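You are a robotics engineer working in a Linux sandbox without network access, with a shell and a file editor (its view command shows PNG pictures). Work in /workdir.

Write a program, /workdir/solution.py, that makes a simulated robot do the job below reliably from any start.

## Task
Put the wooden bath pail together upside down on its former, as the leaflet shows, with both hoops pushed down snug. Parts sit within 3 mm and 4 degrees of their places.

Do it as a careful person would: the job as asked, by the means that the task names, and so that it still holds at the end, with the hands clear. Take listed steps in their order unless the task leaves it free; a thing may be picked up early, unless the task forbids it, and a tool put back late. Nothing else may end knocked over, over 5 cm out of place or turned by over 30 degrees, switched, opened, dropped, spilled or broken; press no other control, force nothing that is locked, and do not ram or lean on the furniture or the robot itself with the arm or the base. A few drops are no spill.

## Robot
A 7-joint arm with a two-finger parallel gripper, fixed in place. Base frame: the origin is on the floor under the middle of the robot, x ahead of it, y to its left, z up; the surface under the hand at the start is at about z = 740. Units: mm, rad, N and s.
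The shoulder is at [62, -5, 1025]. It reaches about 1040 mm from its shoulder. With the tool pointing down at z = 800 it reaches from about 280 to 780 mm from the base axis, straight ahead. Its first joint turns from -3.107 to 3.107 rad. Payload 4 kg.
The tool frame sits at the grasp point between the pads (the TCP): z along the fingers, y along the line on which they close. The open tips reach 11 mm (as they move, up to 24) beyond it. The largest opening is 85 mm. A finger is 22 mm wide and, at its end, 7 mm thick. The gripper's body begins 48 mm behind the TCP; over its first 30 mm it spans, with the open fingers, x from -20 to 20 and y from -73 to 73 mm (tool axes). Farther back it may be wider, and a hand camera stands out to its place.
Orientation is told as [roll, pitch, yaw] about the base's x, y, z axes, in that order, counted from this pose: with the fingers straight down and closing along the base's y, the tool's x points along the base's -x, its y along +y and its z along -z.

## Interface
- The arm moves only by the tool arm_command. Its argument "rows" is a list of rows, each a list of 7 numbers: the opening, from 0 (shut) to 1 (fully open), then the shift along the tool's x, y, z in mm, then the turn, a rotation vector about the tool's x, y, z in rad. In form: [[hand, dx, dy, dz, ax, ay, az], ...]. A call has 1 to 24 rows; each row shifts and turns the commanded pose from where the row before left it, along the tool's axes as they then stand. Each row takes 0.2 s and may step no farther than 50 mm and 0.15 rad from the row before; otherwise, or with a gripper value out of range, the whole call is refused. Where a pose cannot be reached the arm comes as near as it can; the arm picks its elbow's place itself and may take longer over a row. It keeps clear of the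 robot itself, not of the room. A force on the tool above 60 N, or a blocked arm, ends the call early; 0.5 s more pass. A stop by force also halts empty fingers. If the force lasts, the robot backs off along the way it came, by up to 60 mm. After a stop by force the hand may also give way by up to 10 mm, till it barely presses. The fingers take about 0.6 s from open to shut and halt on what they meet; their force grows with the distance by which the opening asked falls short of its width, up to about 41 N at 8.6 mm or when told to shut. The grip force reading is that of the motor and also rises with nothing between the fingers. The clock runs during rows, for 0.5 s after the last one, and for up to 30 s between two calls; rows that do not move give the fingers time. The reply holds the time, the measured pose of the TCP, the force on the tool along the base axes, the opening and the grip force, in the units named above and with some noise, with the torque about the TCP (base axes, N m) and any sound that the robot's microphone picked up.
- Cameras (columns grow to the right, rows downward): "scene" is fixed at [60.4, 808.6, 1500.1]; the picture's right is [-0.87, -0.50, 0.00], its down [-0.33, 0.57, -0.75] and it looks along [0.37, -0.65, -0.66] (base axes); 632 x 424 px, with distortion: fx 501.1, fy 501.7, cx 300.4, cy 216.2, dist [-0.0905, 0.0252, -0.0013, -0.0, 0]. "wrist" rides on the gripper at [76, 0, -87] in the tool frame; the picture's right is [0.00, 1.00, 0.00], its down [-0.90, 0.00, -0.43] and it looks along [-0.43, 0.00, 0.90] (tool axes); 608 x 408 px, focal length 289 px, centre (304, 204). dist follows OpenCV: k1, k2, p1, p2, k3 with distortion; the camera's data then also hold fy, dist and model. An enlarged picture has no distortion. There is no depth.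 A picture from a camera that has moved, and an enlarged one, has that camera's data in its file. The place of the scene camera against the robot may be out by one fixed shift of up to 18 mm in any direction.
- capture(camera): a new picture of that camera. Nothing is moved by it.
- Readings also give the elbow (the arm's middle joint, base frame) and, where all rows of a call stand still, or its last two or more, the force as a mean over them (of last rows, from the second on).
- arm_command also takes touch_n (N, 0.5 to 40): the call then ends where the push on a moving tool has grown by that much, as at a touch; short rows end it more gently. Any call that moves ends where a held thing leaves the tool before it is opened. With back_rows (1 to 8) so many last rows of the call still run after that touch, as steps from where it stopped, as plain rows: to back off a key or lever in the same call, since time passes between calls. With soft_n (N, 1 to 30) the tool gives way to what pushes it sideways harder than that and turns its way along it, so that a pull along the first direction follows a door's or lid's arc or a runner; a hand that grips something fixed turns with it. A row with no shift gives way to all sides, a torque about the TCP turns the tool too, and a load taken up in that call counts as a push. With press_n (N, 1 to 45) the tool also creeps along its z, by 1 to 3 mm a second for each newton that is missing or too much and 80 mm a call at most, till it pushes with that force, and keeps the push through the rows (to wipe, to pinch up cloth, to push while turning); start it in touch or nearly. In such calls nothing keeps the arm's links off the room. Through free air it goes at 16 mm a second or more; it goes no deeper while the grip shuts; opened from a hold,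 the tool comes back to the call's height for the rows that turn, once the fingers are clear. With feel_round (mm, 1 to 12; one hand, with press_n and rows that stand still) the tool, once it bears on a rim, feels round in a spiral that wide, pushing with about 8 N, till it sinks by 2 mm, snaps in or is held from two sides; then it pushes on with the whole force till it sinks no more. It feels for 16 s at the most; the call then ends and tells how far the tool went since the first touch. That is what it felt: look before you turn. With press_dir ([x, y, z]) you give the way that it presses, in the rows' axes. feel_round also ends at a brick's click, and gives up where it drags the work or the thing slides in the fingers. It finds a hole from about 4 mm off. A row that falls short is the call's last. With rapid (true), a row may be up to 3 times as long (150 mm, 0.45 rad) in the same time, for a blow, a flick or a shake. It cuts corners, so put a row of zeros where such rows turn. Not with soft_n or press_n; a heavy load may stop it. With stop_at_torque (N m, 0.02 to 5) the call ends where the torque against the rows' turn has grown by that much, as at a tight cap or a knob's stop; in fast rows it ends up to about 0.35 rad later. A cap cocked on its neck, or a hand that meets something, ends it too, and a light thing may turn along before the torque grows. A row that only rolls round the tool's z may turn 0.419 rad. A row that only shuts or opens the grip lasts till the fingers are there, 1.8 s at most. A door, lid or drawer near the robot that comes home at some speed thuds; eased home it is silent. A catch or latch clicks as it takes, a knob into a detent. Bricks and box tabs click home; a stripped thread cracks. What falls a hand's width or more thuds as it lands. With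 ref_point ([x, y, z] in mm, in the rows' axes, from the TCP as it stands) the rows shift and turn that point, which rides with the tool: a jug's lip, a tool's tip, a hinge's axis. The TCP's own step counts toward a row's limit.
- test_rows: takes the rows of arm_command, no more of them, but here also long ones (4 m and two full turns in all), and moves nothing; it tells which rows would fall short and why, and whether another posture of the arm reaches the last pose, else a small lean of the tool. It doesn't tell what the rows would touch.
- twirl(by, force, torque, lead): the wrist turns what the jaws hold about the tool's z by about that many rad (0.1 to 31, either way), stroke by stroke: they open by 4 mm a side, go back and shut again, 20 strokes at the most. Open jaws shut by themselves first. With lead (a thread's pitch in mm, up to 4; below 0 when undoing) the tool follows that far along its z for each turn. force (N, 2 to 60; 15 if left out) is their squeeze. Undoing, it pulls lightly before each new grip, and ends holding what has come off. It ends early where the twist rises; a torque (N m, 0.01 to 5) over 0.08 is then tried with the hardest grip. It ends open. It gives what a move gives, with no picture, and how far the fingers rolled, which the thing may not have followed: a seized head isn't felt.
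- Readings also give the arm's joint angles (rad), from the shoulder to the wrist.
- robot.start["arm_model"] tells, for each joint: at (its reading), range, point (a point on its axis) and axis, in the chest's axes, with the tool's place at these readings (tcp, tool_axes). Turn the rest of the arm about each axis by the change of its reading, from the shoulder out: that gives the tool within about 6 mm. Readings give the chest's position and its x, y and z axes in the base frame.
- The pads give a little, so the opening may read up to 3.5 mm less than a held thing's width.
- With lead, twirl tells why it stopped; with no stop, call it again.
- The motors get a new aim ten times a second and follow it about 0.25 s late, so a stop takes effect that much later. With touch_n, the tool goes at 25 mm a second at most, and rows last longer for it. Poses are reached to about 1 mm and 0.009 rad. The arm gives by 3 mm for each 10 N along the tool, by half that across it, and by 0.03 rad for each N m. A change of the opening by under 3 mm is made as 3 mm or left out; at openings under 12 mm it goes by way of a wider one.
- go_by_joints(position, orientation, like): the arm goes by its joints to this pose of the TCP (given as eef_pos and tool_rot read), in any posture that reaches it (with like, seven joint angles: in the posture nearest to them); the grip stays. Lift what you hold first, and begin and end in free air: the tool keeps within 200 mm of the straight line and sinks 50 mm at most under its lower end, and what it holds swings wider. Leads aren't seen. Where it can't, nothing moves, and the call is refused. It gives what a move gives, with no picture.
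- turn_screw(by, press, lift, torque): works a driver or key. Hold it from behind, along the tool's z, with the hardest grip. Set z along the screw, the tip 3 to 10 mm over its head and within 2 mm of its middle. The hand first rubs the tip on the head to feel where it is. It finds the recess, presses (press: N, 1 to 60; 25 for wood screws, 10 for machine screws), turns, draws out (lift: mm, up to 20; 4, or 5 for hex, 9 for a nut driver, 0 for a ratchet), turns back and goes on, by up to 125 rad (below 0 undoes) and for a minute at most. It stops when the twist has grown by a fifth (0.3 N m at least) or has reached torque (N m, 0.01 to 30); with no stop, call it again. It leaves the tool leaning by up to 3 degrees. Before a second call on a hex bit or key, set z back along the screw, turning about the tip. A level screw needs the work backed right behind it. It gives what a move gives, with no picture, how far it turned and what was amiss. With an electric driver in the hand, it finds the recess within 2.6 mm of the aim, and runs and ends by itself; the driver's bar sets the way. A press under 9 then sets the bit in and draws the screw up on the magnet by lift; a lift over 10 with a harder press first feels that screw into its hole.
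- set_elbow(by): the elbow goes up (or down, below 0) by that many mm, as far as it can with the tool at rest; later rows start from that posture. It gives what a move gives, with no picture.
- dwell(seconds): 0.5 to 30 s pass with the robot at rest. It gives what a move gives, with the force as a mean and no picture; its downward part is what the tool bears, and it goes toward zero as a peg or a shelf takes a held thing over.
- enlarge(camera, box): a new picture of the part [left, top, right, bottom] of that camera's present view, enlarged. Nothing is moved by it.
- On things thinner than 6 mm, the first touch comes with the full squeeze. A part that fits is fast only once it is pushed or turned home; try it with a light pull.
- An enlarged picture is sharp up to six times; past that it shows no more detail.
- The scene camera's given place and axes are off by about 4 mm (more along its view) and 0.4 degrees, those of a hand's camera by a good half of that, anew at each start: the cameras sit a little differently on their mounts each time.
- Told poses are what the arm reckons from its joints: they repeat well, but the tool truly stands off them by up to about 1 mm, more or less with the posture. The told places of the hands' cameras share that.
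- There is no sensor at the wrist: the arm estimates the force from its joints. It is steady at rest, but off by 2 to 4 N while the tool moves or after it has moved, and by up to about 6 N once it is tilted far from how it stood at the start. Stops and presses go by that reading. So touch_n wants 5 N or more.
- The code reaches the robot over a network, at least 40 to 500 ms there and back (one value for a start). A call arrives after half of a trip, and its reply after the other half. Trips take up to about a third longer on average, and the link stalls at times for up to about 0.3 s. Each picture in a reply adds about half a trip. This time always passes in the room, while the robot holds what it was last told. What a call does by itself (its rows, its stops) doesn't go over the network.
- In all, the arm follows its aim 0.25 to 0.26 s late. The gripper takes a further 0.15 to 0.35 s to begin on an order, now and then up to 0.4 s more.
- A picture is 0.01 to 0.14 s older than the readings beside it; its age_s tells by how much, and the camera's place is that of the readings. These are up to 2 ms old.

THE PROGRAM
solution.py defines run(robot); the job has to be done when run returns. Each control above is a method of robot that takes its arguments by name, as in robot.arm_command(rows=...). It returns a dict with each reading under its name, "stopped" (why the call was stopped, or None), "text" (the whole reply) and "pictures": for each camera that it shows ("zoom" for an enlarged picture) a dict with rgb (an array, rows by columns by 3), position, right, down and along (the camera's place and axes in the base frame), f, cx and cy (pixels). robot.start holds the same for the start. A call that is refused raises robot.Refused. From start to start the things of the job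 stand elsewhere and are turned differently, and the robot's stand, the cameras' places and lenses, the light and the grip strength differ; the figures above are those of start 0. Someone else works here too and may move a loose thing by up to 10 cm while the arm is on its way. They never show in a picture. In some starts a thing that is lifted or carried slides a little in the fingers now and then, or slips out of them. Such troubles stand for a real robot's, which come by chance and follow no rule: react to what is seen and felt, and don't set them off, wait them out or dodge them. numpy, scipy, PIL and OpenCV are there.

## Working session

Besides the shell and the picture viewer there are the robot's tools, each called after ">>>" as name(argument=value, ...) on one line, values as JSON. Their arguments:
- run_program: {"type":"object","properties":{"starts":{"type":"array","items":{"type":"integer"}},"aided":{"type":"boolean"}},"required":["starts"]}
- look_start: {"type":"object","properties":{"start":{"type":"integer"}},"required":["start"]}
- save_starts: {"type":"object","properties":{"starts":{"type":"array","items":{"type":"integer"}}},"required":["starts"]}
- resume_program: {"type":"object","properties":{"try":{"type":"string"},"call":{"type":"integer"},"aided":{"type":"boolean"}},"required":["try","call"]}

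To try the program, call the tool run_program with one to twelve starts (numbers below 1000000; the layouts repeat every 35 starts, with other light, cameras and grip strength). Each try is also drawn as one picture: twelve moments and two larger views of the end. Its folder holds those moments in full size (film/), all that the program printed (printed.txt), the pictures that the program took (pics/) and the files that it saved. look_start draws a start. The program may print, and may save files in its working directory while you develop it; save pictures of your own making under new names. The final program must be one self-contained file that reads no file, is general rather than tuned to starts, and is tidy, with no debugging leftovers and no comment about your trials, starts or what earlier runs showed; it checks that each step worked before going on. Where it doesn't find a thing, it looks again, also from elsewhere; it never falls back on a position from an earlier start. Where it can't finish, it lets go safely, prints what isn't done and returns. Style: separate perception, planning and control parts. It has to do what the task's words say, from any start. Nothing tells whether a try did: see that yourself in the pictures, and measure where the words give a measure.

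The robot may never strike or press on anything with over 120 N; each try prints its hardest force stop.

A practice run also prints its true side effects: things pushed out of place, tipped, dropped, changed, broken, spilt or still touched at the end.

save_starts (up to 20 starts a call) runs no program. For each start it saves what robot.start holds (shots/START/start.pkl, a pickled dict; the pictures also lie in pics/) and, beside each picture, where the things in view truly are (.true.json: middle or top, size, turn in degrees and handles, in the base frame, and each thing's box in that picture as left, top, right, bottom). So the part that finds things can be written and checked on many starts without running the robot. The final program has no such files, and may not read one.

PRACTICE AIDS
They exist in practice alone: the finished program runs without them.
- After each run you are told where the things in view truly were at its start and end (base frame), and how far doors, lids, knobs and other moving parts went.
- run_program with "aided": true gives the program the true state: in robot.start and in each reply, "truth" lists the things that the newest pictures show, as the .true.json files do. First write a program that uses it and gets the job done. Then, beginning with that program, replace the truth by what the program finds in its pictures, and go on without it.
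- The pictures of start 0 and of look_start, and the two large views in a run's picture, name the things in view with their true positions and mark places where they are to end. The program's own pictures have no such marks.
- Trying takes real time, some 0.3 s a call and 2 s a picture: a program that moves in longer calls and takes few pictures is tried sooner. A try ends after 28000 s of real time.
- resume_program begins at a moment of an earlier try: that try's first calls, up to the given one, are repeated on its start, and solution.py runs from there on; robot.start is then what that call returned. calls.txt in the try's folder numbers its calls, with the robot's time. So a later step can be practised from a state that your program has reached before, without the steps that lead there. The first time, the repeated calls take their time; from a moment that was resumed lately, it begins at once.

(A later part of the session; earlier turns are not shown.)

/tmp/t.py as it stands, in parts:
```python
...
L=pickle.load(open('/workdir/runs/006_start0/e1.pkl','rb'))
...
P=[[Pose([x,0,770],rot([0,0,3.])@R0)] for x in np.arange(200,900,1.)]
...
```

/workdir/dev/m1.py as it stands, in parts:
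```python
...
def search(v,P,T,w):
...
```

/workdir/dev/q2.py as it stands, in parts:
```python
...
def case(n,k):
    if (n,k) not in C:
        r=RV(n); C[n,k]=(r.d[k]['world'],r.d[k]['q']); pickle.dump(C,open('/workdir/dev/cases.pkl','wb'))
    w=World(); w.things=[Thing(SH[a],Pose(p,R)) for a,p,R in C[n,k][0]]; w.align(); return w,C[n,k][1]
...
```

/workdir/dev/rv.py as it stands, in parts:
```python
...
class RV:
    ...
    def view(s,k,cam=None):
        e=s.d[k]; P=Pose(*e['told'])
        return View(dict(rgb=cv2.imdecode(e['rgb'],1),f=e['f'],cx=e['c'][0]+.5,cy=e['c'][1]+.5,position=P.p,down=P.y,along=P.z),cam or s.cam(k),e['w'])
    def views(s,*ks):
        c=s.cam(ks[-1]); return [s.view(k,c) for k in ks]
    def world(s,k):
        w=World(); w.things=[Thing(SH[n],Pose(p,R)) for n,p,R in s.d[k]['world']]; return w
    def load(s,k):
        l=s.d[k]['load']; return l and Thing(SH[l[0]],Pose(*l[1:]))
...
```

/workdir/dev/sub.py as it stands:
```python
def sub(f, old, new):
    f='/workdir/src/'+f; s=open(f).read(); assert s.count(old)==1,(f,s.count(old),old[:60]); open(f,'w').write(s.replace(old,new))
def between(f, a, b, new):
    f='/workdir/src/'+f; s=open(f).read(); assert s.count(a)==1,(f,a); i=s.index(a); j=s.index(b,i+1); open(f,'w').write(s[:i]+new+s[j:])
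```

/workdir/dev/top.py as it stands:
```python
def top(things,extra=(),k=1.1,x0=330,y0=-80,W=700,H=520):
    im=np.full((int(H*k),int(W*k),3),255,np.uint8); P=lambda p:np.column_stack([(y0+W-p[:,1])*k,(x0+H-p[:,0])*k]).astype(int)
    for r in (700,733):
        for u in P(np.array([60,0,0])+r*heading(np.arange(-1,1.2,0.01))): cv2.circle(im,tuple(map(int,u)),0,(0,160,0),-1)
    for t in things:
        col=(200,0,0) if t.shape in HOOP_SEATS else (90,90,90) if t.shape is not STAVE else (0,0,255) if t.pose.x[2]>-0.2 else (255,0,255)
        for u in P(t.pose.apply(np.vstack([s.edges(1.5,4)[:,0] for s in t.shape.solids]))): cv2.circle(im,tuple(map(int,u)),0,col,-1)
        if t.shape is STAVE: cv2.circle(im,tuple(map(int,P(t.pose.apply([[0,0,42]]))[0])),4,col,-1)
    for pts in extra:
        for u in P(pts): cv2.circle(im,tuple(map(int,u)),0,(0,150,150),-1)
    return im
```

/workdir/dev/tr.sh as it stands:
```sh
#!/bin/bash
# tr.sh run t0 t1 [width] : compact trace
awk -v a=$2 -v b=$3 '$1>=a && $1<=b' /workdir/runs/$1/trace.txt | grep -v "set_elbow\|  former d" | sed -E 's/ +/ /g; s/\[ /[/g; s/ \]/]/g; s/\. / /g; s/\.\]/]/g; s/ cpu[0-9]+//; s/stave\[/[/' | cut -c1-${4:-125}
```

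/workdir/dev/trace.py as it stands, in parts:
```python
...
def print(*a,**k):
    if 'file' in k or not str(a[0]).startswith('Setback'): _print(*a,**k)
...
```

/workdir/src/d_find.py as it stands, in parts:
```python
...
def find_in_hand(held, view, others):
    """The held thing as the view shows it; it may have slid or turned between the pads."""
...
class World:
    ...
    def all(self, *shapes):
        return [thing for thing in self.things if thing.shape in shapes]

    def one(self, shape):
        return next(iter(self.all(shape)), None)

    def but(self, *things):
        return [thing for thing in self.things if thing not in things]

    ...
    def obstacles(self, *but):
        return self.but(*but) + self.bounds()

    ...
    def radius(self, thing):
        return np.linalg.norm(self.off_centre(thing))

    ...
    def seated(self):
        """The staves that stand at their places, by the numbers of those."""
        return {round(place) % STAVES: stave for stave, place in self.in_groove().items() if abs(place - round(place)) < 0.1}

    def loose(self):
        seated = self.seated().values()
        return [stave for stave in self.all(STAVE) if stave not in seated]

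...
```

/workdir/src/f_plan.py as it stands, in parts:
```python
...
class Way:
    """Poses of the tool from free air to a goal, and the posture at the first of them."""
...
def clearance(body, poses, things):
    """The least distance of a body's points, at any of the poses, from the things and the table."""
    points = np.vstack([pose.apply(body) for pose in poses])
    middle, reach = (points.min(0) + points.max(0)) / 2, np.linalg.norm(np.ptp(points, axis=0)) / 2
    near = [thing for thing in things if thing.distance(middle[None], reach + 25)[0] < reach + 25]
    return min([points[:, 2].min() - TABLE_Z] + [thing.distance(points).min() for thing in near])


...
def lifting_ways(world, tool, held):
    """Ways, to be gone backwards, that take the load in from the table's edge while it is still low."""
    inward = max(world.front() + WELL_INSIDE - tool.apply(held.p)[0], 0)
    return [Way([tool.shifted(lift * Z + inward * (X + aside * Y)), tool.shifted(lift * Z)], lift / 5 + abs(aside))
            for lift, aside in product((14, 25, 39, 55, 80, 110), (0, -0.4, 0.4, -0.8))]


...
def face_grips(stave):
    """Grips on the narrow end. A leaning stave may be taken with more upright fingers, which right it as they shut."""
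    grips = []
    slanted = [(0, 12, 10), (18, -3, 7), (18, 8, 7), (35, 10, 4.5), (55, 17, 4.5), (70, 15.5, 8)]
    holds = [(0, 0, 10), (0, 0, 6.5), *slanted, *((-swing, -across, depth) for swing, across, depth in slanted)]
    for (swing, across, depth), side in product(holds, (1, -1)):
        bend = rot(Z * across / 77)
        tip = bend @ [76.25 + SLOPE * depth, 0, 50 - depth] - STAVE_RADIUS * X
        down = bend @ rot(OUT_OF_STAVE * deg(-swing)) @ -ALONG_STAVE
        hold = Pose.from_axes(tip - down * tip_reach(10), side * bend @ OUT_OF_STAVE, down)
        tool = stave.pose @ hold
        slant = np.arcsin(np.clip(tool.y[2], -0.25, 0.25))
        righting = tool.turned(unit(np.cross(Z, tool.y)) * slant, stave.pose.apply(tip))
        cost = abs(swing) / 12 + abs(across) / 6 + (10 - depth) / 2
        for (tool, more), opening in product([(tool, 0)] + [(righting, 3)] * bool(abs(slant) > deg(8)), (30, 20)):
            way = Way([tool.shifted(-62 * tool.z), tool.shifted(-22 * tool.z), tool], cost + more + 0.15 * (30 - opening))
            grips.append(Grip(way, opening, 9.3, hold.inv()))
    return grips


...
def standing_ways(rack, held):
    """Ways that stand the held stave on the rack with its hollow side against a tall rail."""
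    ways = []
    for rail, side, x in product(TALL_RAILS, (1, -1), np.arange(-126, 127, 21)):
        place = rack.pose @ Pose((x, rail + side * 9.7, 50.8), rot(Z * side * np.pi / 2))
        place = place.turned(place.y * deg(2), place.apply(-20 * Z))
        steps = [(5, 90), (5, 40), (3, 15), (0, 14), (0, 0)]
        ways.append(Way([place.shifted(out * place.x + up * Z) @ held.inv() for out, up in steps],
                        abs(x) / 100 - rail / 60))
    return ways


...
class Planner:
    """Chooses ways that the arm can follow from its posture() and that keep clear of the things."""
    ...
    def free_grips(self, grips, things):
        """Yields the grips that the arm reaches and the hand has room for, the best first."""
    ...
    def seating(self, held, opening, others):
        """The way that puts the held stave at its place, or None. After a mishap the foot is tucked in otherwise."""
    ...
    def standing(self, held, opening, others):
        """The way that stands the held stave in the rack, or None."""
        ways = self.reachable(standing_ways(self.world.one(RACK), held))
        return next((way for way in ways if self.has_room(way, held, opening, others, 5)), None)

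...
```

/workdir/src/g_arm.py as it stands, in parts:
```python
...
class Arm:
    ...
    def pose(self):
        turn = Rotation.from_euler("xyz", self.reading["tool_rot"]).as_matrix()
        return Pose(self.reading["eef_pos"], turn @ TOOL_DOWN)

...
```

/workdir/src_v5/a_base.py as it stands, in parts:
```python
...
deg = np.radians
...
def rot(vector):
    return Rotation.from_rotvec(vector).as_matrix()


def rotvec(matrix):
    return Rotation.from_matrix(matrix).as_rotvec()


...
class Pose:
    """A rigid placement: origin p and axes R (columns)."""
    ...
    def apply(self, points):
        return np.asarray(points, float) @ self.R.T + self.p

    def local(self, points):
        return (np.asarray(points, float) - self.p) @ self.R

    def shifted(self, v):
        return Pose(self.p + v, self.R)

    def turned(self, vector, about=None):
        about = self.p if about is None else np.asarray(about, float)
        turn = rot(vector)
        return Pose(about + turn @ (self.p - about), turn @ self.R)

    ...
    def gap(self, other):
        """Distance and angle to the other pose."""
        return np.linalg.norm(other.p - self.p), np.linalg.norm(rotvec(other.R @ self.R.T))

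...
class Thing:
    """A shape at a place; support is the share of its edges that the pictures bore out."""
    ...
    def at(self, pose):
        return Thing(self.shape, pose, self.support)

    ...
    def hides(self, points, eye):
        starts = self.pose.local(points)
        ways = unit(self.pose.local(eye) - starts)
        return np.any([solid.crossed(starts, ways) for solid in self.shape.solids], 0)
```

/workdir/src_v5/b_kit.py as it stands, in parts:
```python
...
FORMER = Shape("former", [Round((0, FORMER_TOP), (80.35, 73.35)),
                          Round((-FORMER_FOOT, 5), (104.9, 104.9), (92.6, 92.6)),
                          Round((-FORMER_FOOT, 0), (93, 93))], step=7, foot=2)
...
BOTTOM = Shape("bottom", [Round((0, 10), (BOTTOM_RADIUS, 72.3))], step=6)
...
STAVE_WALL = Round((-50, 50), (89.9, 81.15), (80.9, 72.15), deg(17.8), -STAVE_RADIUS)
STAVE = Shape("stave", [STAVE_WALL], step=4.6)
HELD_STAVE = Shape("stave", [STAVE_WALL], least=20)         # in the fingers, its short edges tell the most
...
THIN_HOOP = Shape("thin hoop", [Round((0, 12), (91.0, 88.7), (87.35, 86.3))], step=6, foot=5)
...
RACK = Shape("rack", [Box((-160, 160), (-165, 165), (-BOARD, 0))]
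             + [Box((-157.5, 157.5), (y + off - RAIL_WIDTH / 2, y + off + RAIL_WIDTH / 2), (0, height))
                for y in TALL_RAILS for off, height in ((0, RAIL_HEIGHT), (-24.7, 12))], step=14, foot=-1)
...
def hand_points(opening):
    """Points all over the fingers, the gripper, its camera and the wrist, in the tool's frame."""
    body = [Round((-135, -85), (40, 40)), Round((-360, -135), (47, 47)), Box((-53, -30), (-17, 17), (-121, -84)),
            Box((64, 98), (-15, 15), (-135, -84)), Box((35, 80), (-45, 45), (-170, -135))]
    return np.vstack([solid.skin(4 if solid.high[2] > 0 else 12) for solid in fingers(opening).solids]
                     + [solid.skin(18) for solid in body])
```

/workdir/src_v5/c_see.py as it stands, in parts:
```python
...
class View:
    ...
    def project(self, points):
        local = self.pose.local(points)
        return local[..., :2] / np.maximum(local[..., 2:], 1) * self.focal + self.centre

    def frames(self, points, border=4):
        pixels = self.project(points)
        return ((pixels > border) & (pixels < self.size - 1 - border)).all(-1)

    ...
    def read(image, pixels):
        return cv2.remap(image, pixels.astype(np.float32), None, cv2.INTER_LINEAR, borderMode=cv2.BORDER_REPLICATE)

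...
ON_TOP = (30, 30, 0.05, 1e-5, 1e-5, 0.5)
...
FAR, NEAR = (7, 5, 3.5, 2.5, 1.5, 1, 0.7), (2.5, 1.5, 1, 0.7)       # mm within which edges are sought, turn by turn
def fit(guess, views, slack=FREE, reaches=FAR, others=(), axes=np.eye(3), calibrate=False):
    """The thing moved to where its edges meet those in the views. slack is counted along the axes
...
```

```bash
cd /workdir && for d in runs/026_*; do echo $d; grep -B1 "put rack\|put hoop board" $d/trace.txt | grep -v "^--" | awk '/ == /{h=$3" "$7} /put rack/{k=$3$4$5; if(k!=r){print h,$0}; r=k} /put hoop board/{k=$4$5$6; if(k!=b){print h,$0}; b=k}' | tail -n +2 | grep -v "^$" | cut -c1-100; done
```

```text
runs/026_start111
review 92 824   put hoop board[ 649.7 -257.   746. ] t0.0 s0.48
runs/026_start113
runs/026_start143
review 78 534   put hoop board[ 557.8 -186.8  746. ] t0.0 s0.45
runs/026_start145
review 15 438   put hoop board[ 569.3 -263.9  746. ] t0.0 s0.57
runs/026_start149
review 15 418   put hoop board[ 520.4 -340.3  746. ] t0.0 s0.45
review 111 719   put hoop board[ 520.7 -339.1  746. ] t0.0 s0.61
runs/026_start150
review 77 538   put hoop board[ 622.8 -362.7  746. ] t0.0 s0.58
runs/026_start160
review 81 590   put hoop board[ 632.5 -265.1  746. ] t0.0 s0.53
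runs/026_start161
review 12 177   put hoop board[ 564.9 -324.   746. ] t0.0 s0.44
review 34 368   put hoop board[ 591.4 -324.1  746. ] t0.0 s0.46
runs/026_start165
review 84 564   put hoop board[ 581.2 -244.5  746. ] t0.0 s0.57
runs/026_start169
review 30 243   put hoop board[ 539.6 -153.6  746. ] t0.0 s0.48
review 115 870   put hoop board[ 541.5 -153.1  746. ] t0.0 s0.53
runs/026_start17
review 71 546   put hoop board[ 549.7 -298.7  746. ] t0.0 s0.49
review 82 646   put hoop board[ 547.8 -300.2  746. ] t0.0 s0.48
runs/026_start30
review 9 159   put hoop board[ 700.6 -362.7  746. ] t0.0 s0.62
```

```bash
cd /workdir && grep "rack\[" runs/026_start30/trace.txt | cut -c1-80 | awk '{$1="";print}' | uniq -c; python3 - <<'E'
exec(open('/workdir/dev/rv.py').read().split("if __name__")[0])
r=RV('026_start30'); last=None
for k,e in enumerate(r.d):
    for t in e['truth']:
        if 'rack' in t['name'] and (t['centre'],t['yaw'])!=last: last=(t['centre'],t['yaw']); print(k,last)
E
dev/tr.sh 026_start30 760 800 150
```

```text
      1  board rack[650.6 270.6 746. ] t0.0 s0.37
     15  put rack[650.6 270.6 746. ] t0.0 s0.37
2 ([650.0, 271.0, 758.0], -93.0)
86 ([652.0, 271.0, 758.0], -93.0)
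141 ([661.0, 269.0, 758.0], -94.0)
762 confirm [693.5 238.3 752.3] t85.0 s0.87 y88 up |e[-0.5 -0.7 0.3] t85 y90 d [0.2 -0.1 -0.2]
762 take open63 w52.0 cost0.3 z [-1 41 -91] at [16.3 -0 14.1]
765 ease None [0.5 -0.9 0.4] F [2.8 -2.4 -0.6]
770 holding 52.5 52.5
770 == set_stave_down call 407 pic 118
776 inhand [571.4 357.5 886] t2.0 s0.85 y177 |e[0.4 -1.5 -0] t2 y178 d [-0.1 0 0.2] [0.1 -0.1 0]
782 ease None [-0.2 -0.1 0.6] F [2.5 -2.7 -1.3]
783 ease None [-0.5 0.7 0.4] F [0.7 -3.7 -1]
783 STOP 414 arm_command stopped in row 4: the force on the tool changed by as much as was aske [563.1, 359.4, 821.4] [3.5, -2.3, -1.5] 52.5
786 ease None [2.7 1 8] F [4.1 -1.1 7.2]
786 SETBACK something is in the way
786 == recover call 415 pic 119
788 == set_stave_down call 416 pic 119
790 inhand [573.6 379.2 890.4] t3.6 s0.82 y178 |e[0.6 -1.8 -0.6] t3 y178 d [4.1 0.1 -0.1] [0.4 -5.4 -0.3]
796 ease None [-0.7 -0.4 -0.2] F [3.2 -1.7 0.8]
797 ease None [-0.4 0 -0.4] F [4 -1.4 -1.5]
797 STOP 423 arm_command stopped in row 4: the held thing left the tool; the commanded pose is [557.3, 380.5, 806.3] [2.2, -2.1, -2.4] 47.2
799 SETBACK the stave slipped out of the fingers
799 == recover call 423 pic 120
```

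```bash
cd /workdir && cat > /tmp/d.py <<'E'
exec(open('/workdir/dev/rv.py').read().split("if __name__")[0])
import re
for n in ('026_start30','026_start149'):
    r=RV(n); L=[(l.split()[2],int(re.search(r'pic (\d+)',l)[1])) for l in open(r.dir+'/trace.txt') if ' == ' in l]
    for (a,k),(b,k2) in zip(L,L[1:]):
        if a not in('review','overview') or k2-k<3 or k<80 or k>150: continue
        V=r.views(*range(k,min(k2,k+4))); w=r.world(k); R=w.one(RACK); o=w.but(R)
        firm = fit(R, V, (0.5, 0.5, *ON_TOP[2:5], 0.003), NEAR, o)
        F=[fit(R.at(R.pose @ Pose((x, y, 0))), V, ON_TOP, FAR, o) for x, y in product((0,), range(-24, 25, 8))]
        F.sort(key=lambda f:-f.support)
        print(a,k,f'{firm.support:.2f}',*[f'{(f.pose.p-R.pose.p)[:2].round()} {f.support:.2f}' for f in F[:4]])
E
python3 /tmp/d.py
```

```text
review 82 0.51 [ 0. -1.] 0.51 [ 8. -1.] 0.30 [-8. -0.] 0.27 [-12.  -0.] 0.24
overview 89 0.58 [ 1. -1.] 0.59 [ 9. -1.] 0.34 [-7. -1.] 0.29 [-27.   0.] 0.25
review 93 0.61 [ 1. -1.] 0.62 [ 9. -2.] 0.31 [-7. -1.] 0.28 [13. -2.] 0.26
review 96 0.55 [ 1. -1.] 0.56 [-7. -1.] 0.30 [ 9. -1.] 0.28 [ 9. -1.] 0.28
review 101 0.56 [ 1. -1.] 0.57 [ 9. -2.] 0.29 [-7. -1.] 0.26 [14. -2.] 0.24
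review 109 0.56 [ 1. -1.] 0.57 [ 9. -1.] 0.31 [-6. -0.] 0.25 [15. -1.] 0.22
review 114 0.54 [ 1. -1.] 0.55 [10. -1.] 0.29 [-23.   0.] 0.29 [-7. -0.] 0.29
overview 120 0.57 [ 1. -0.] 0.57 [-7.  0.] 0.33 [ 9. -1.] 0.32 [-26.   1.] 0.25
review 124 0.60 [ 1. -1.] 0.60 [ 9. -1.] 0.34 [-7. -1.] 0.29 [-28.   0.] 0.25
overview 127 0.58 [ 1. -0.] 0.58 [ 9. -1.] 0.33 [ 9. -1.] 0.32 [-7. -0.] 0.27
review 131 0.54 [ 1. -2.] 0.55 [ 9. -2.] 0.28 [-7. -1.] 0.25 [14. -1.] 0.24
review 139 0.23 [10. -3.] 0.54 [10. -3.] 0.54 [18. -3.] 0.36 [18. -3.] 0.36
review 85 0.47 [ 0. -0.] 0.47 [-8. -0.] 0.24 [9. 1.] 0.22 [-24.  -2.] 0.22
review 93 0.63 [-0. -0.] 0.62 [8. 1.] 0.26 [-8. -1.] 0.24 [-25.  -2.] 0.21
review 98 0.56 [-0. -0.] 0.56 [8. 0.] 0.28 [-8. -1.] 0.26 [-16.  -1.] 0.22
review 106 0.50 [ 0. -0.] 0.50 [ 8. -0.] 0.34 [-8. -1.] 0.24 [12.  0.] 0.20
review 111 0.58 [-0. -0.] 0.58 [8. 0.] 0.27 [14.  1.] 0.22 [-8. -1.] 0.22
overview 114 0.55 [-0.  0.] 0.55 [8. 1.] 0.31 [-8.  0.] 0.30 [24.  2.] 0.26
overview 119 0.51 [-0.  0.] 0.51 [8. 1.] 0.34 [-7. -0.] 0.25 [-24.  -1.] 0.23
review 123 0.51 [-0. -0.] 0.51 [8. 0.] 0.27 [-8. -1.] 0.20 [13.  1.] 0.20
review 131 0.61 [-0. -1.] 0.61 [ 7. -0.] 0.31 [-9. -1.] 0.30 [-21.  -2.] 0.25
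review 138 0.56 [-0. -0.] 0.56 [-8. -1.] 0.30 [8. 0.] 0.28 [-25.  -2.] 0.23
overview 142 0.58 [-0. -0.] 0.58 [9. 0.] 0.29 [-8. -1.] 0.28 [22.  1.] 0.25
review 146 0.57 [-0. -0.] 0.57 [8. 1.] 0.28 [-8. -0.] 0.24 [12.  1.] 0.20
review 149 0.57 [-0. -0.] 0.57 [ 8. -1.] 0.32 [-24.  -3.] 0.24 [-8. -1.] 0.23
```

```bash
cd /workdir && dev/tr.sh 026_start30 845 925 150 | head -40
```

```text
851 found [587.6 373.1 807.3] t13.2 s0.79 y177 |e[-0.4 -0.9 0.3] t13 y177
851 == review call 446 pic 131
867 put rack[650.6 270.6 746] t0.0 s0.37
867 found [588 372.6 807.2] t12.8 s0.80 y176 |e[0 -1.4 0.2] t13 y177
867 == move_stave call 452 pic 134
871 confirm [588 372.9 807.2] t13.0 s0.80 y177 |e[-0 -1.1 0.2] t13 y177 d [-0.1 0.3 -0]
871 take open30 w9.3 cost3.2 z [-5 7 -100] at [-4.3 0 64.4]
874 ease None [-0 0.2 -0.5] F [2.6 -1.4 -1.7]
880 holding 10.9 9.1
880 == set_stave_down call 458 pic 135
884 inhand [616.4 -127.1 932.7] t0.9 s0.70 r89.8 y-126 |e[0.4 -1.1 -1.3] t1 y-127 d [-0.4 -1 3.7] [1.2 0.3 -0.6]
890 ease None [-0.2 0.2 -0] F [3.7 -1.8 -0.2]
891 ease None [0 0.3 -0.2] F [-0.3 -1.8 -1.3]
892 ease None [0.1 0.3 -0.3] F [0.9 -2.4 -1]
892 put [622.3 -118.2 808] t0.7 s0.70 r79.0 y-126 |e[27.3 -40.2 0] t0 y-161
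898 put [623.1 -118.1 807.3] t1.0 s0.84 r78.4 y-127 |e[0.1 -1.1 -0.7] t0 y-127
898 == look_ring_over call 472 pic 139
898 == review call 472 pic 139
914 put [669.4 -133.1 808.1] t0.0 s0.73 r78.6 y-90 |e[-0.6 -1.1 0.1] t0 y-90
914 put [715.2 -119.1 808.1] t0.2 s0.65 r79.3 y-55 |e[-1.8 -1.1 0.1] t0 y-55
914 put [744.7 -80.1 807.3] t0.3 s0.60 r79.8 y-18 |e[-1.3 -1.1 -0.7] t0 y-18
914 put [745 -29.7 807.9] t0.8 s0.60 r79.8 y18 |e[-1 0.3 -0.1] t0 y18
914 put [717.4 9.2 808.1] t0.8 s0.74 r80.0 y53 |e[-0.6 -0.8 0.1] t0 y53
914 put [669.7 24.4 808.2] t0.2 s0.80 r78.9 y90 |e[-0.3 -0.6 0.2] t0 y90
914 put [622.4 9.3 808.3] t0.3 s0.78 r79.1 y126 |e[-1.6 -1.7 0.3] t0 y126
914 put [594.2 -30.2 808.2] t0.2 s0.69 r78.8 y162 |e[-0.8 -1.2 0.2] t0 y162
914 put [593.8 -78.6 808.1] t0.3 s0.74 r79.0 y-161 |e[-0.2 -1.6 0.1] t0 y-162
914 put [622.8 -117.8 807.9] t1.0 s0.79 r78.4 y-127 |e[-0.2 -0.8 -0.1] t0 y-127
914 == take_round call 480 pic 143
914 == locate call 480 pic 143
924 put thin hoop[723.4 221.9 746.4] t0.2 s0.79 |e[-0.6 -1.1 0.4] t0 y-94
```

```bash
cd /workdir && dev/tr.sh 026_start160 640 960 140 | grep -v "ease\|put rack\|overview\|confirm\|holding\|== move_stave\|== set_stave\|hoop board" | head -60; echo; dev/tr.sh 026_start143 470 560 140 | grep -v "put rack\|overview\|hoop board" | head -30
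```

```text
642 put [570.7 423.9 796.1] t0.7 s0.82 y-1 |e[0.7 -0.1 0.1] t1 y-1
642 found [606.5 444.8 751.9] t94.5 s0.56 y79 hollow |e[0.5 -0.2 -0.1] t95 y89
642 == check_boards call 353 pic 112
657 == drag call 361 pic 116
674 put [640.3 453.9 751.9] t94.5 s0.56 y79 hollow |e[34.3 8.9 -0.1] t95 y89
674 == review call 367 pic 117
684 put [570.6 423.9 796.4] t0.8 s0.70 y-1 |e[0.6 -0.1 0.4] t1 y-1
684 put [639.8 454.7 752.1] t94.5 s0.62 y78 hollow |e[0.8 -0.3 0.1] t95 y89
684 == drag call 373 pic 120
697 put [622.3 485 752.1] t94.5 s0.62 y78 hollow |e[-16.7 30 0.1] t95 y89
697 == review call 379 pic 121
708 put [570.5 423.7 796.5] t0.8 s0.76 y-1 |e[0.5 -0.3 0.5] t1 y-1
708 put [623.9 483.6 752.6] t94.6 s0.60 y80 hollow |e[-0.1 -0.4 0.6] t95 y90
717 take open65 w53.9 cost6.1 z [2 40 -92] at [-15.6 -0 -23]
728 inhand [673.9 331.2 821.6] t94.8 s0.64 y93 hollow |e[-0.1 -0.8 0.6] t95 y92 d [-0.2 0 0.7] [0.3 -0.2 0]
733 put [673.5 331 751.9] t94.9 s0.64 y90 hollow |e[-0.5 -1 -69.1] t95 y92
737 == review call 398 pic 126
745 put [673.3 330.3 751.8] t94.8 s0.66 y91 hollow |e[0.3 -0.7 -0.2] t95 y90
752 take open63 w52.0 cost2.6 z [0 40 -92] at [-18.5 -0 12.9]
765 inhand [576.9 341.3 886.2] t2.2 s0.68 y-1 |e[-0.1 0.3 0.2] t2 y-1 d [0.1 0.1 0.5] [0 0.2 -0.1]
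772 put [571.1 341.7 796.5] t2.0 s0.68 y-1 |e[1.1 -82.3 0.5] t1 y-1
777 == review call 419 pic 131
792 found [568.2 341.4 796.1] t1.6 s0.83 y-1 |e[-0.8 0.4 0.1] t2 y-1
792 == check_boards call 426 pic 134
808 SETBACK there is no way to take a stave
808 == recover call 435 pic 138
812 == check_boards call 436 pic 138
823 == review call 444 pic 142
835 == search_staves call 450 pic 145
835 == review call 450 pic 145
858 found [570.3 424.2 797.1] t0.4 s0.70 y-1 |e[0.3 0.2 1.1] t1 y-1
858 found [568.4 340.9 797.4] t2.2 s0.66 y-1 |e[-0.6 -0.1 1.4] t2 y-1
888 found [732.1 647.2 791.8] t159.4 s0.55 y-90 hollow |e[162.1 223.2 -4.2] t1 y-1
888 == review call 467 pic 153
903 == review call 473 pic 156
922 put [611.4 -17.6 808.1] t0.3 s0.70 r78.6 y-90 |e[-0.6 -0.6 0.1] t1 y-90
922 put [659.1 -2.1 807.8] t0.4 s0.56 r78.4 y-53 |e[0.1 -0.1 -0.2] t0 y-54
922 put [687.2 36.6 807.7] t0.2 s0.57 r78.5 y-18 |e[0.2 -0.4 -0.3] t0 y-18
922 put [687.7 86.2 808] t1.2 s0.63 r79.3 y18 |e[-0.3 0.2 -0] t0 y18
922 put [659.6 126.6 807.9] t1.0 s0.57 r80.8 y54 |e[-0.4 0.6 -0.1] t0 y53
922 put [612.9 142.1 808] t1.3 s0.61 r81.1 y89 |e[-2.1 -0.9 -0] t0 y88
922 put [567 127.9 807.9] t1.2 s0.51 r80.9 y125 |e[-1 -1.1 -0.1] t0 y125
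922 found [537.1 86.8 809.6] t4.1 s0.70 r79.8 y163 |e[0.1 -0.2 -0.4] t4 y163
922 SETBACK there is no way to take a stave
922 == recover call 482 pic 160
927 == check_boards call 483 pic 160
939 == review call 491 pic 164
950 put [611.5 -17.4 808.4] t0.4 s0.77 r78.9 y-90 |e[-0.5 -0.4 0.4] t1 y-90
950 put [659 -2.1 807.9] t0.3 s0.65 r79.0 y-53 |e[-0 -0.1 -0.1] t0 y-54
950 put [687.4 37.2 807.7] t0.4 s0.64 r79.1 y-18 |e[0.4 0.2 -0.3] t0 y-18
950 put [687.7 86.1 807.9] t1.3 s0.59 r79.4 y18 |e[-0.3 0.1 -0.1] t0 y18
950 put [661 126.2 808.2] t1.6 s0.67 r81.1 y52 |e[1 0.2 0.2] t0 y53
950 put [612.7 142.2 807.9] t1.1 s0.71 r80.7 y89 |e[-2.3 -0.8 -0.1] t0 y88
950 put [567.2 127.9 807.8] t1.2 s0.65 r80.2 y125 |e[-0.8 -1.1 -0.2] t0 y125
950 found [537.9 86.3 809.9] t3.7 s0.67 r78.3 y163 |e[0.9 -0.7 -0.1] t4 y163
950 == search_staves call 498 pic 167

475 put [555.1 485.5 758.2] t87.7 s0.60 y-103 hollow |e[-0.9 1.5 0.2] t88 y-103
475 == move_stave call 264 pic 81
482 confirm [555.2 485.2 758.2] t88.2 s0.60 y-105 hollow |e[-0.8 1.2 0.2] t88 y-103 d [0.1 -0.3 0]
482 take open62 w51.3 cost2.0 z [-24 16 -96] at [-11.1 -0.4 22.1]
486 ease None [-0.4 -0.8 0.7] F [0.6 -0.6 -0.8]
490 holding 51.6 50.1
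490 == set_stave_down call 270 pic 82
495 inhand [507.3 431.2 885] t1.5 s0.43 y-0 |e[1.3 0.2 -3] t3 y-10 d [0.4 0 5.8] [0.5 1.6 1.2]
495 SETBACK the stave is not seen in the fingers
495 == recover call 272 pic 83
497 == set_stave_down call 273 pic 83
501 inhand [507.6 453.4 884.7] t1.5 s0.44 y0 |e[0.6 0.4 -2.3] t3 y-9 d [0.8 -0 5.6] [0.5 1.7 1.2]
501 SETBACK the stave is not seen in the fingers
501 == recover call 276 pic 84
503 == set_stave_down call 277 pic 84
505 inhand [507.4 474.2 885.5] t1.6 s0.43 y0 |e[0.4 0.2 -2.5] t3 y-10 d [0.3 -0.3 5.7] [0.6 1.6 1.2]
505 SETBACK the stave is not seen in the fingers
505 == recover call 279 pic 85
507 == put_back call 280 pic 85
516 ease None [0.7 0.8 4.6] F [-1.1 -0.7 5.1]
516 put [556 486 763.8] t88.2 s0.60 y-101 hollow |e[-5 -76 11.8] t95 y-39
520 == check_boards call 284 pic 85
534 == review call 292 pic 89
545 put [559.4 563.7 752.2] t94.4 s0.60 y-16 hollow |e[-1.6 1.7 0.2] t95 y-39
545 put [556.3 486.3 758.3] t88.8 s0.54 y-91 hollow |e[-0.7 1.3 0.3] t88 y-103
545 == review call 298 pic 92
559 put [559.6 563.4 752.2] t94.5 s0.59 y-18 hollow |e[-1.4 1.4 0.2] t95 y-39
559 put [556 485.8 758.2] t88.6 s0.60 y-85 hollow |e[-1 0.8 0.2] t88 y-103
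559 == move_stave call 305 pic 95
559 == review call 305 pic 95
```

```bash
cd /workdir && cat > /tmp/e6.py <<'E'
exec(open('/workdir/dev/sub.py').read())
sub('f_plan.py','''        place = rack.pose @ Pose((x, rail + side * 9.7, 50.8), rot(Z * side * np.pi / 2))
        place = place.turned(place.y * deg(2), place.apply(-20 * Z))
''','''        place = rack.pose @ Pose((x, rail + side * 8.5, 50.8), rot(Z * side * np.pi / 2) @ rot(Y * deg(0.5)))
''')
sub('f_plan.py','''    return [Way([tool.shifted(lift * Z + inward * (X + aside * Y)), tool.shifted(lift * Z)], lift / 5 + abs(aside))
            for lift, aside in product((14, 25, 39, 55, 80, 110), (0, -0.4, 0.4, -0.8))]''','''    return [Way([tool.shifted(lift * Z + share * inward * (X + aside * Y)), tool.shifted(lift * Z)],
                lift / 5 + abs(aside) + 30 * (1 - share))
            for lift, aside, share in product((14, 25, 39, 55, 80, 110), (0, -0.4, 0.4, -0.8, 0.8), (1, 0.6, 0.35))]''')
E
python3 /tmp/e6.py; cat > /tmp/d.py <<'E'
exec(open('/workdir/dev/q2.py').read())
for k in (137,159):
    w,q=case('026_start160',k); P=Planner(kin,w,lambda:q)
    for s in w.loose():
        print(s.pose.p,s.pose.z,w.radius(s))
        if w.radius(s)<100:
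            G=face_grips(s); o=w.obstacles(s); F=list(P.free_grips(G,o)); print(len(G),len(F))
            for g in G[:6]: print([(t.shape.name,round(clearance(hand_points(g.opening),[g.way.goal],[t]),1)) for t in o if clearance(hand_points(g.opening),[g.way.goal],[t])<4])
            for g in F[:6]: print(bool(P.seating(g.held,g.opening,o)),bool(P.standing(g.held,g.opening,o)))
    print(sorted(w.seated()))
E
python3 /tmp/d.py;  dev/tr.sh 026_start160 490 516 140; dev/tr.sh 026_start160 951 1010 140 | grep -v "ease\|put rack\|overview\|holding\|== move_stave\|== set_stave\|hoop board" | head -20
```

```text
[537.25  86.47 809.37] [-0.01 -0.07  1.  ] 79.48822542599093
56 0
[('bottom', np.float64(-2.2))]
[('bottom', np.float64(-2.3))]
[('bottom', np.float64(-2.2))]
[('bottom', np.float64(-2.3))]
[('bottom', np.float64(1.3))]
[('bottom', np.float64(1.2))]
[570.52 423.67 796.55] [0.01 0.   1.  ] 364.76375719694005
[568.16 341.35 796.11] [-0.03  0.01  1.  ] 283.51954471642495
[0, 1, 2, 3, 4, 5, 6]
[570.35 424.2  797.12] [ 0.01 -0.    1.  ] 365.68262328017124
[568.43 340.91 797.37] [-0.04  0.01  1.  ] 283.39439283708685
[0, 1, 2, 3, 4, 5, 6]
493 inhand [527.3 88.5 935] t1.9 s0.59 r89.4 y161 |e[1.3 -2.5 1] t2 y162 d [1.6 0.5 1.6] [-0.6 1.9 0.6]
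500 ease None [0.4 -0.7 -0] F [0.9 -1.3 0.4]
501 ease None [0.5 -0.1 -0.2] F [-0.7 -0.9 -0.4]
502 ease None [0.7 -0.1 1.7] F [0.1 -1 5.5]
502 put [538.1 86.9 808] t0.8 s0.59 r78.5 y162 |e[-27.9 -39.1 -0] t0 y126
508 put [537.8 87.5 808.9] t4.2 s0.62 r79.1 y162 |e[0.8 0.5 -1.1] t4 y163
508 == review call 285 pic 89
516 put [567.1 128.1 807.8] t0.9 s0.63 r80.1 y126 |e[-0.9 -0.9 -0.2] t0 y125
516 put [537.2 87.3 809.4] t4.3 s0.62 r79.5 y162 |e[0.2 0.3 -0.6] t4 y163
516 == move_stave call 291 pic 92
516 == review call 291 pic 92
974 found [568.2 340.4 796.7] t1.9 s0.72 y-2 |e[-0.8 -0.6 0.7] t2 y-1
974 found [570.1 423.6 796.2] t0.5 s0.69 y-1 |e[0.1 -0.4 0.2] t1 y-1
974 == review call 506 pic 171
988 found [568.4 341.2 796.3] t1.9 s0.74 y-0 |e[-0.6 0.2 0.3] t2 y-1
988 == review call 512 pic 174
1004 found [570.8 423.6 796.8] t0.5 s0.80 y-1 |e[0.8 -0.4 0.8] t1 y-1
```

```bash
cd /workdir && cat > /tmp/e7.py <<'E'
exec(open('/workdir/dev/sub.py').read())
sub('f_plan.py','holds = [(0, 0, 10), (0, 0, 6.5), *slanted,','holds = [(0, 0, 10), (0, 0, 6.5), (0, 0, 5), *slanted,')
sub('f_plan.py','bool(abs(slant) > deg(8))','bool(abs(slant) > deg(3))')
E
python3 /tmp/e7.py; python3 dev/q2.py "[('026_start160',137)]"; cat > dev/h0.py <<'E'
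# collect in-hand cases (face grips over the former)
exec(open('/workdir/dev/rv.py').read().split("if __name__")[0])
import os
H=pickle.load(open('/workdir/dev/hand.pkl','rb')) if os.path.exists('/workdir/dev/hand.pkl') else {}
for d in sorted(glob.glob('/workdir/runs/*/views.pkl')):
    n=d.split('/')[-2]
    if n<'024' or any(k[0]==n for k in H): continue
    r=RV(n)
    for k,e in enumerate(r.d[:-1]):
        if e['load'] and e['load'][0]=='stave' and e['w']<15 and not r.d[k-1]['load'] and e['truth'] and r.d[k+1]['load']: H[n,k]=[e,r.d[k+1]]
pickle.dump(H,open('/workdir/dev/hand.pkl','wb')); print(len(H))
E
python3 dev/h0.py; cat > dev/h1.py <<'E'
exec(open('/workdir/dev/rv.py').read().split("if __name__")[0])
H=pickle.load(open('/workdir/dev/hand.pkl','rb'))
def get(key):
    r=RV.__new__(RV); r.d=H[key]; v=r.view(0); w=r.world(0); l=r.load(0); held=l.at(v.tool@l.pose)
    T=r.d[0]['truth']+r.d[1]['truth']; C=[t for t in T if 'pail stave' in t['name']]; F=[t for t in T if 'former' in t['name']]
    if not C or not F: return
    t=min(C,key=lambda t:np.linalg.norm(t['centre']-held.pose.p))
    if np.linalg.norm(t['centre']-held.pose.p)>15: return
    return r,v,w,held,np.array(t['centre'])+(w.one(FORMER).pose.p-F[0]['centre'])*[1,1,0],t
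if sys.argv[0].endswith('h1.py'):
  E=[]
  for key in H:
    g=get(key)
    if not g: continue
    r,v,w,held,c,t=g; l=r.load(1); seen=l.at(v.tool@l.pose); R=v.tool.R.T
    E.append(np.r_[R@(held.pose.p-c),R@(seen.pose.p-c),np.degrees(R@rotvec(seen.pose.R@held.pose.R.T))[1]])
    if abs(E[-1][3])>1.5 or abs(E[-1][0])>1.5: print(key,E[-1].round(1))
  E=np.array(E); print(len(E),E.mean(0),E.std(0))
E
python3 dev/h1.py
```

```text
3 s s s 0s
272
('024_start34', 27) [-2.   0.8 -0.6 -1.1  0.6 -0.2  0.3]
('025_start109', 274) [ 1.5 -0.3  0.6  1.7 -0.4  0.6 -0.7]
('025_start111', 504) [ 2.1 -0.3 -0.6  2.3 -0.2  0.5  0.1]
('025_start113', 73) [-6.4 -0.7 -1.5 -0.3 -1.2  0.8  0.9]
('025_start136', 31) [-1.3  0.7  0.3 -1.7  0.2  1.   0.3]
('026_start145', 95) [-0.8  0.3 -0.2  2.6  0.2 -1.9  2. ]
('026_start149', 60) [-1.9  2.3 -4.9  0.3  1.6  0.2  1.9]
('026_start161', 128) [-1.5  0.8 -0.2 -1.4  0.7 -0.  -0. ]
('026_start161', 282) [ 0.3  3.   0.1  2.9  2.4 -1.3  1.1]
271 [-0.15  0.01 -0.5  -0.06 -0.02  0.32  0.07] [0.75 0.66 1.24 0.62 0.6  0.57 0.37]
```

```bash
cd /workdir && cat > dev/h2.py <<'E'
exec(open('/workdir/dev/h1.py').read())
K=list(H)[int(sys.argv[1])::2]; O={}
for key in K:
    g=get(key)
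    if not g: print('skip',key); continue
    r,view,w,held,c,t=g; others=w.things
    guess = Thing(HELD_STAVE, held.pose); axes, pads = view.tool.R, view.tool.apply(17 * Z)
    F=[fit(guess, [view], (0.4, 0.3, 0.4, 0.006, 0.006, 0.006), NEAR, others, axes)]
    F+=[fit(guess.at(held.pose.shifted(-Z*o)), [view], (0.4, 0.3, 3, 0.008, 0.008, 0.008), FAR[2:], others, axes) for o in (1,3,5)]
    F+=[fit(guess.at(held.pose.turned(view.tool.y * turn, pads).shifted(view.tool.z * out)),[view], (4, 0.6, 4, 0.03, 0.06, 0.02), FAR[2:], others, axes) for turn, out in product(deg(np.arange(-8, 9, 4)), (0, 4))]
    O[key]=np.array([[s.support,np.linalg.norm(s.pose.apply(held.pose.local(pads)) - pads),s.pose.gap(held.pose)[1],*(axes.T@(s.pose.p-c))] for s in F])
pickle.dump(O,open(f'/tmp/h2_{sys.argv[1]}.pkl','wb'))
E
(python3 dev/h2.py 0 & python3 dev/h2.py 1; wait); cat > /tmp/d.py <<'E'
import pickle,numpy as np
np.set_printoptions(suppress=True,precision=2,linewidth=150)
O={**pickle.load(open('/tmp/h2_0.pkl','rb')),**pickle.load(open('/tmp/h2_1.pkl','rb'))}
for a,b in [(9,.04),(.02,.04),(.02,.07),(.02,.1),(.0,.1),(.02,.14)]:
    E=[];bad=[]
    for k,A in O.items():
        m=A[:,0]-.5*np.minimum(A[:,2],.25)-.12*A[:,2]/np.radians(16)-.012*A[:,1]-np.r_[0,[a]*3,[b]*10]; e=A[m.argmax(),3:]; E.append(e)
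        if abs(e[0])>1.45: bad.append(f'{k[0][9:]}/{k[1]}:{e[0]:.1f}')
    print(a,b,np.std(E,0),np.mean(E,0),*bad)
for k in [('026_start145',95),('026_start160',85),('026_start145',59)]:
    if k in O: print(k); print(O[k][[0,1,2,3,8,9,10,11]])
E
python3 /tmp/d.py
```

```text
skip ('025_start109', 297)
9 0.04 [0.61 0.6  0.56] [-0.11 -0.01  0.35] 111/504:2.5 161/282:2.9 30/105:-1.5 109/274:1.6 136/31:-1.6 160/85:-2.3
0.02 0.04 [0.6  0.6  0.52] [-0.13 -0.01  0.41] 34/27:-1.6 111/504:2.2 161/128:-1.8 161/282:2.9 30/105:-1.5 136/31:-1.5 160/85:-2.3
0.02 0.07 [0.59 0.61 0.52] [-0.12 -0.02  0.38] 34/27:-1.6 111/504:2.2 161/128:-1.8 161/282:2.9 136/31:-1.5 160/85:-2.3
0.02 0.1 [0.6  0.61 0.53] [-0.11 -0.01  0.38] 34/27:-1.6 111/504:2.2 161/128:-1.8 161/282:2.9 136/31:-1.5 160/85:-2.3
0.0 0.1 [0.62 0.61 0.54] [-0.16 -0.01  0.49] 34/27:-1.6 111/504:2.2 161/128:-1.8 161/282:2.9 136/31:-1.5 160/85:-2.3
0.02 0.14 [0.57 0.62 0.56] [-0.1  -0.01  0.35] 34/27:-1.6 111/504:2.2 161/128:-1.8 136/31:-1.5
('026_start145', 95)
[[ 0.62  0.35  0.   -0.6   0.26  0.05]
 [ 0.66  0.8   0.01 -0.81  0.36  0.56]
 [ 0.66  0.87  0.01 -0.86  0.45  0.62]
 [ 0.66  0.94  0.01 -0.9   0.54  0.69]
 [ 0.67  0.83  0.01 -0.82  0.47  0.56]
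 [ 0.67  0.94  0.01 -0.89  0.48  0.67]
 [ 0.69  3.66  0.05  3.88  0.27 -2.96]
 [ 0.61  2.63  0.04  2.86  0.31 -2.11]]
('026_start160', 85)
[[ 0.28  0.27  0.   -0.21 -2.92 -2.83]
 [ 0.45  2.72  0.   -0.35 -2.92 -0.22]
 [ 0.44  2.8   0.   -0.39 -3.01 -0.14]
 [ 0.43  2.88  0.   -0.43 -3.12 -0.07]
 [ 0.59  4.96  0.01 -2.35 -2.58  1.7 ]
 [ 0.59  5.17  0.01 -2.45 -2.61  1.87]
 [ 0.56  1.24  0.05  2.97 -2.33 -2.38]
 [ 0.48  2.93  0.02  0.11 -2.43 -0.07]]
('026_start145', 59)
[[ 0.6   0.43  0.   -0.51 -1.07 -0.51]
 [ 0.75  1.57  0.01 -0.72 -0.98  0.8 ]
 [ 0.75  1.64  0.01 -0.77 -0.91  0.86]
 [ 0.76  1.7   0.01 -0.8  -0.85  0.92]
 [ 0.77  1.51  0.01 -0.61 -0.9   0.72]
 [ 0.78  1.63  0.01 -0.67 -0.89  0.84]
 [ 0.69  0.77  0.02  0.7  -0.95 -0.25]
 [ 0.76  1.72  0.04  2.54 -1.05 -1.6 ]]
```

```bash
cd /workdir && cat > /tmp/e8.py <<'E'
exec(open('/workdir/dev/sub.py').read())
between('d_find.py','    firm = fit(guess, [view], (0.4','class World','''    firm = [fit(guess.at(held.pose.shifted(view.tool.z * out)),
                [view], (0.4, 0.3, 0.4 + out, 0.007, 0.007, 0.007), NEAR, others, axes) for out in (0, 2, 4)]
    widest = 100 if held.shape is BOTTOM else 32 if view.opening > 30 else 16
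    turned = [fit(guess.at(held.pose.turned(view.tool.y * turn, pads).shifted(view.tool.z * out)),
                  [view], (4, 0.6, 4, 0.03, 0.06, 0.02), FAR[2:], others, axes)
              for turn, out in product(deg(np.arange(-widest, widest + 1, 4)), (0, 4))]

    def merit(seen):
        slide, turn = np.linalg.norm(seen.pose.apply(held.pose.local(pads)) - pads), seen.pose.gap(held.pose)[1]
        return (seen.support - 0.5 * min(turn, 0.25) - 0.12 * turn / deg(widest) - 0.012 * slide
                - 0.05 * (seen in turned))

    seen = max(firm + turned, key=merit)
    return Thing(held.shape, seen.pose, seen.support)


''')
E
python3 /tmp/e8.py; cat > dev/h3.py <<'E'
exec(open('/workdir/dev/h1.py').read())
E=[]
for key in list(H)[int(sys.argv[1])::2]:
    g=get(key)
    if not g: continue
    r,view,w,held,c,t=g; s=find_in_hand(held,view,w.things); E.append(np.r_[view.tool.R.T@(s.pose.p-c),s.support])
    if abs(E[-1][0])>1.5 or s.support<.5: print(key,E[-1])
print(np.mean(E,0),np.std(E,0))
E
(python3 dev/h3.py 0 & python3 dev/h3.py 1; wait)
cat > dev/c1.py <<'E'
# colour statistics: hue measure of stave faces, dark wood and table per run
exec(open('/workdir/dev/rv.py').read().split("if __name__")[0])
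B=pickle.load(open('/workdir/dev/boards.pkl','rb'))
for n,(d,k,T) in B.items():
    r=RV.__new__(RV); r.d=d; w=r.world(k+4); V=r.views(*range(k+4)); S={}
    def samp(name,P,own=None):
        for v in V:
            ok=v.frames(P)&~np.any([t.hides(P,v.pose.p) for t in w.things+[v.fingers] if t is not own],0)
            if ok.any(): S.setdefault(name,[]).append(v.read(cv2.GaussianBlur(v.colour,(0,0),.8)+3,v.project(P[ok])[None])[0])
    for s in w.all(STAVE):
        if s.pose.z[2]>.99: samp('face',s.pose.apply(STAVE_WALL.place(np.array(list(product((0,1),(.3,.5,.7),(.5,.65,.8)))))))
    g=np.array(list(product(range(-40,41,10),range(-40,41,10),[0])))
    samp('disc',w.one(BOTTOM).pose.apply(g+10*Z)); samp('former',w.one(FORMER).pose.apply(g+80*Z)); samp('board',w.one(THIN_HOOP).pose.p*[1,1,0]+g+746*Z); samp('table',w.one(FORMER).pose.apply(g*[.4,2,1]+[150,0,-18]))
    o=[n[4:]]
    for a,c in S.items():
        R,G,Bl=np.vstack(c).T; h=60*(G-Bl+1)/(np.maximum(R-Bl,0)+1)-.04*G
        o.append(f'{a} {np.median(G):.0f} '+(f'{np.median(np.log(R/G)):.2f} {np.median(np.log(Bl/G)):.2f}' if a=='table' else f'w{np.median(np.log(R/G)):.2f} h{np.percentile(h,25):.0f}-{np.percentile(h,75):.0f}'))
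    print(*o)
E
python3 dev/c1.py
```

```text
('024_start34', 27) [-1.6   0.52  0.7   0.78]
('025_start111', 504) [ 2.19 -0.24  0.62  0.77]
('026_start161', 128) [-1.67  0.66  0.54  0.67]
('026_start161', 282) [ 2.9   2.47 -1.29  0.72]
[-0.1   0.03  0.46  0.78] [0.63 0.62 0.48 0.07]
('025_start109', 274) [ 1.58 -0.41  0.84  0.85]
('026_start160', 85) [-2.35 -2.58  1.7   0.59]
[-0.16 -0.07  0.43  0.75] [0.55 0.61 0.5  0.09]
start12 face 137 w0.24 h25-28 disc 235 w0.07 h28-35 former 122 w0.38 h14-18 board 156 w0.29 h21-22 table 169 -0.15 -0.06
start14 face 90 w0.32 h26-29 disc 201 w0.10 h29-30 former 87 w0.43 h16-18 board 105 w0.37 h20-21 table 120 -0.15 -0.10
start34 face 102 w0.33 h28-35 disc 213 w0.06 h34-35 former 115 w0.33 h19-21 board 133 w0.27 h25-26 table 152 -0.15 -0.11
start106 face 119 w0.32 h26-30 disc 236 w0.09 h29-32 former 113 w0.42 h18-19 board 136 w0.34 h22-23 table 154 -0.12 -0.15
start107 face 98 w0.40 h25-28 disc 218 w0.11 h28-28 former 130 w0.38 h17-19 board 146 w0.33 h21-22 table 165 -0.08 -0.14
start109 face 118 w0.21 h27-30 disc 198 w0.11 h29-30 former 90 w0.41 h15-19 board 110 w0.35 h20-22 table 126 -0.18 -0.08
start111 face 150 w0.24 h24-26 disc 206 w0.17 h24-27 former 109 w0.48 h16-18 board 141 w0.38 h20-21 table 159 -0.04 -0.15
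start113 face 114 w0.30 h27-30 disc 228 w0.09 h29-30 former 108 w0.42 h16-19 board 128 w0.33 h21-22 table 144 -0.15 -0.12
start117 face 117 w0.23 h28-33 disc 186 w0.11 h34-35 former 79 w0.45 h20-22 board 101 w0.38 h24-25 table 114 -0.16 -0.20
start119 face 103 w0.36 h26-30 disc 240 w0.07 h32-34 former 121 w0.39 h20-21 board 162 w0.27 h25-26 table 171 -0.11 -0.16
start122 face 89 w0.30 h28-31 disc 201 w0.12 h30-30 former 89 w0.40 h20-21 board 98 w0.41 h23-24 table 120 -0.11 -0.23
start129 face 111 w0.31 h26-29 disc 209 w0.09 h28-29 former 117 w0.36 h16-19 board 148 w0.27 h22-24 table 156 -0.13 -0.08
start135 face 128 w0.22 h28-32 disc 200 w0.12 h32-32 former 85 w0.44 h19-20 board 99 w0.39 h22-23 table 123 -0.14 -0.16
start136 face 155 w0.21 h27-30 disc 230 w0.10 h29-32 former 126 w0.36 h19-20 board 123 w0.38 h23-23 table 156 -0.09 -0.17
start139 face 138 w0.28 h25-36 disc 247 w0.04 h33-46 former 123 w0.39 h17-19 board 129 w0.37 h21-22 table 147 -0.13 -0.16
start111 face 146 w0.26 h24-26 disc 206 w0.17 h24-27 former 113 w0.47 h16-18 board 140 w0.38 h20-21 table 160 -0.04 -0.16
start113 face 141 w0.22 h26-31 disc 228 w0.09 h29-31 former 109 w0.42 h16-19 board 129 w0.34 h21-22 table 145 -0.14 -0.11
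start143 face 109 w0.23 h29-37 disc 223 w0.04 h39-41 former 115 w0.35 h22-24 board 137 w0.26 h27-29 table 161 -0.16 -0.17
start145 face 96 w0.40 h25-27 disc 205 w0.11 h28-30 former 119 w0.39 h18-19 board 138 w0.33 h22-24 table 160 -0.09 -0.15
start149 face 111 w0.29 h28-33 disc 222 w0.05 h36-38 former 130 w0.29 h18-20 board 153 w0.25 h24-25 table 177 -0.18 -0.07
start150 face 93 w0.36 h27-31 disc 196 w0.10 h32-33 former 115 w0.36 h18-20 board 127 w0.29 h23-24 table 154 -0.13 -0.11
start160 face 102 w0.38 h24-28 disc 219 w0.13 h27-28 former 103 w0.48 h17-19 board 132 w0.35 h21-22 table 153 -0.09 -0.16
start161 face 106 w0.25 h27-31 disc 212 w0.09 h30-31 former 110 w0.37 h19-21 board 140 w0.28 h24-25 table 158 -0.14 -0.12
start165 face 141 w0.20 h26-29 disc 219 w0.08 h28-29 former 122 w0.37 h14-18 board 139 w0.31 h21-22 table 162 -0.13 -0.07
start169 face 146 w0.26 h24-29 disc 251 w0.02 h33-49 former 152 w0.37 h18-19 board 176 w0.27 h22-25 table 205 -0.05 -0.14
start17 face 81 w0.32 h29-33 disc 201 w0.11 h33-34 former 76 w0.42 h21-22 board 75 w0.40 h25-26 table 87 -0.15 -0.25
start30 face 114 w0.25 h26-29 disc 218 w0.12 h27-28 former 104 w0.44 h15-18 board 109 w0.39 h19-21 table 140 -0.14 -0.11
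```

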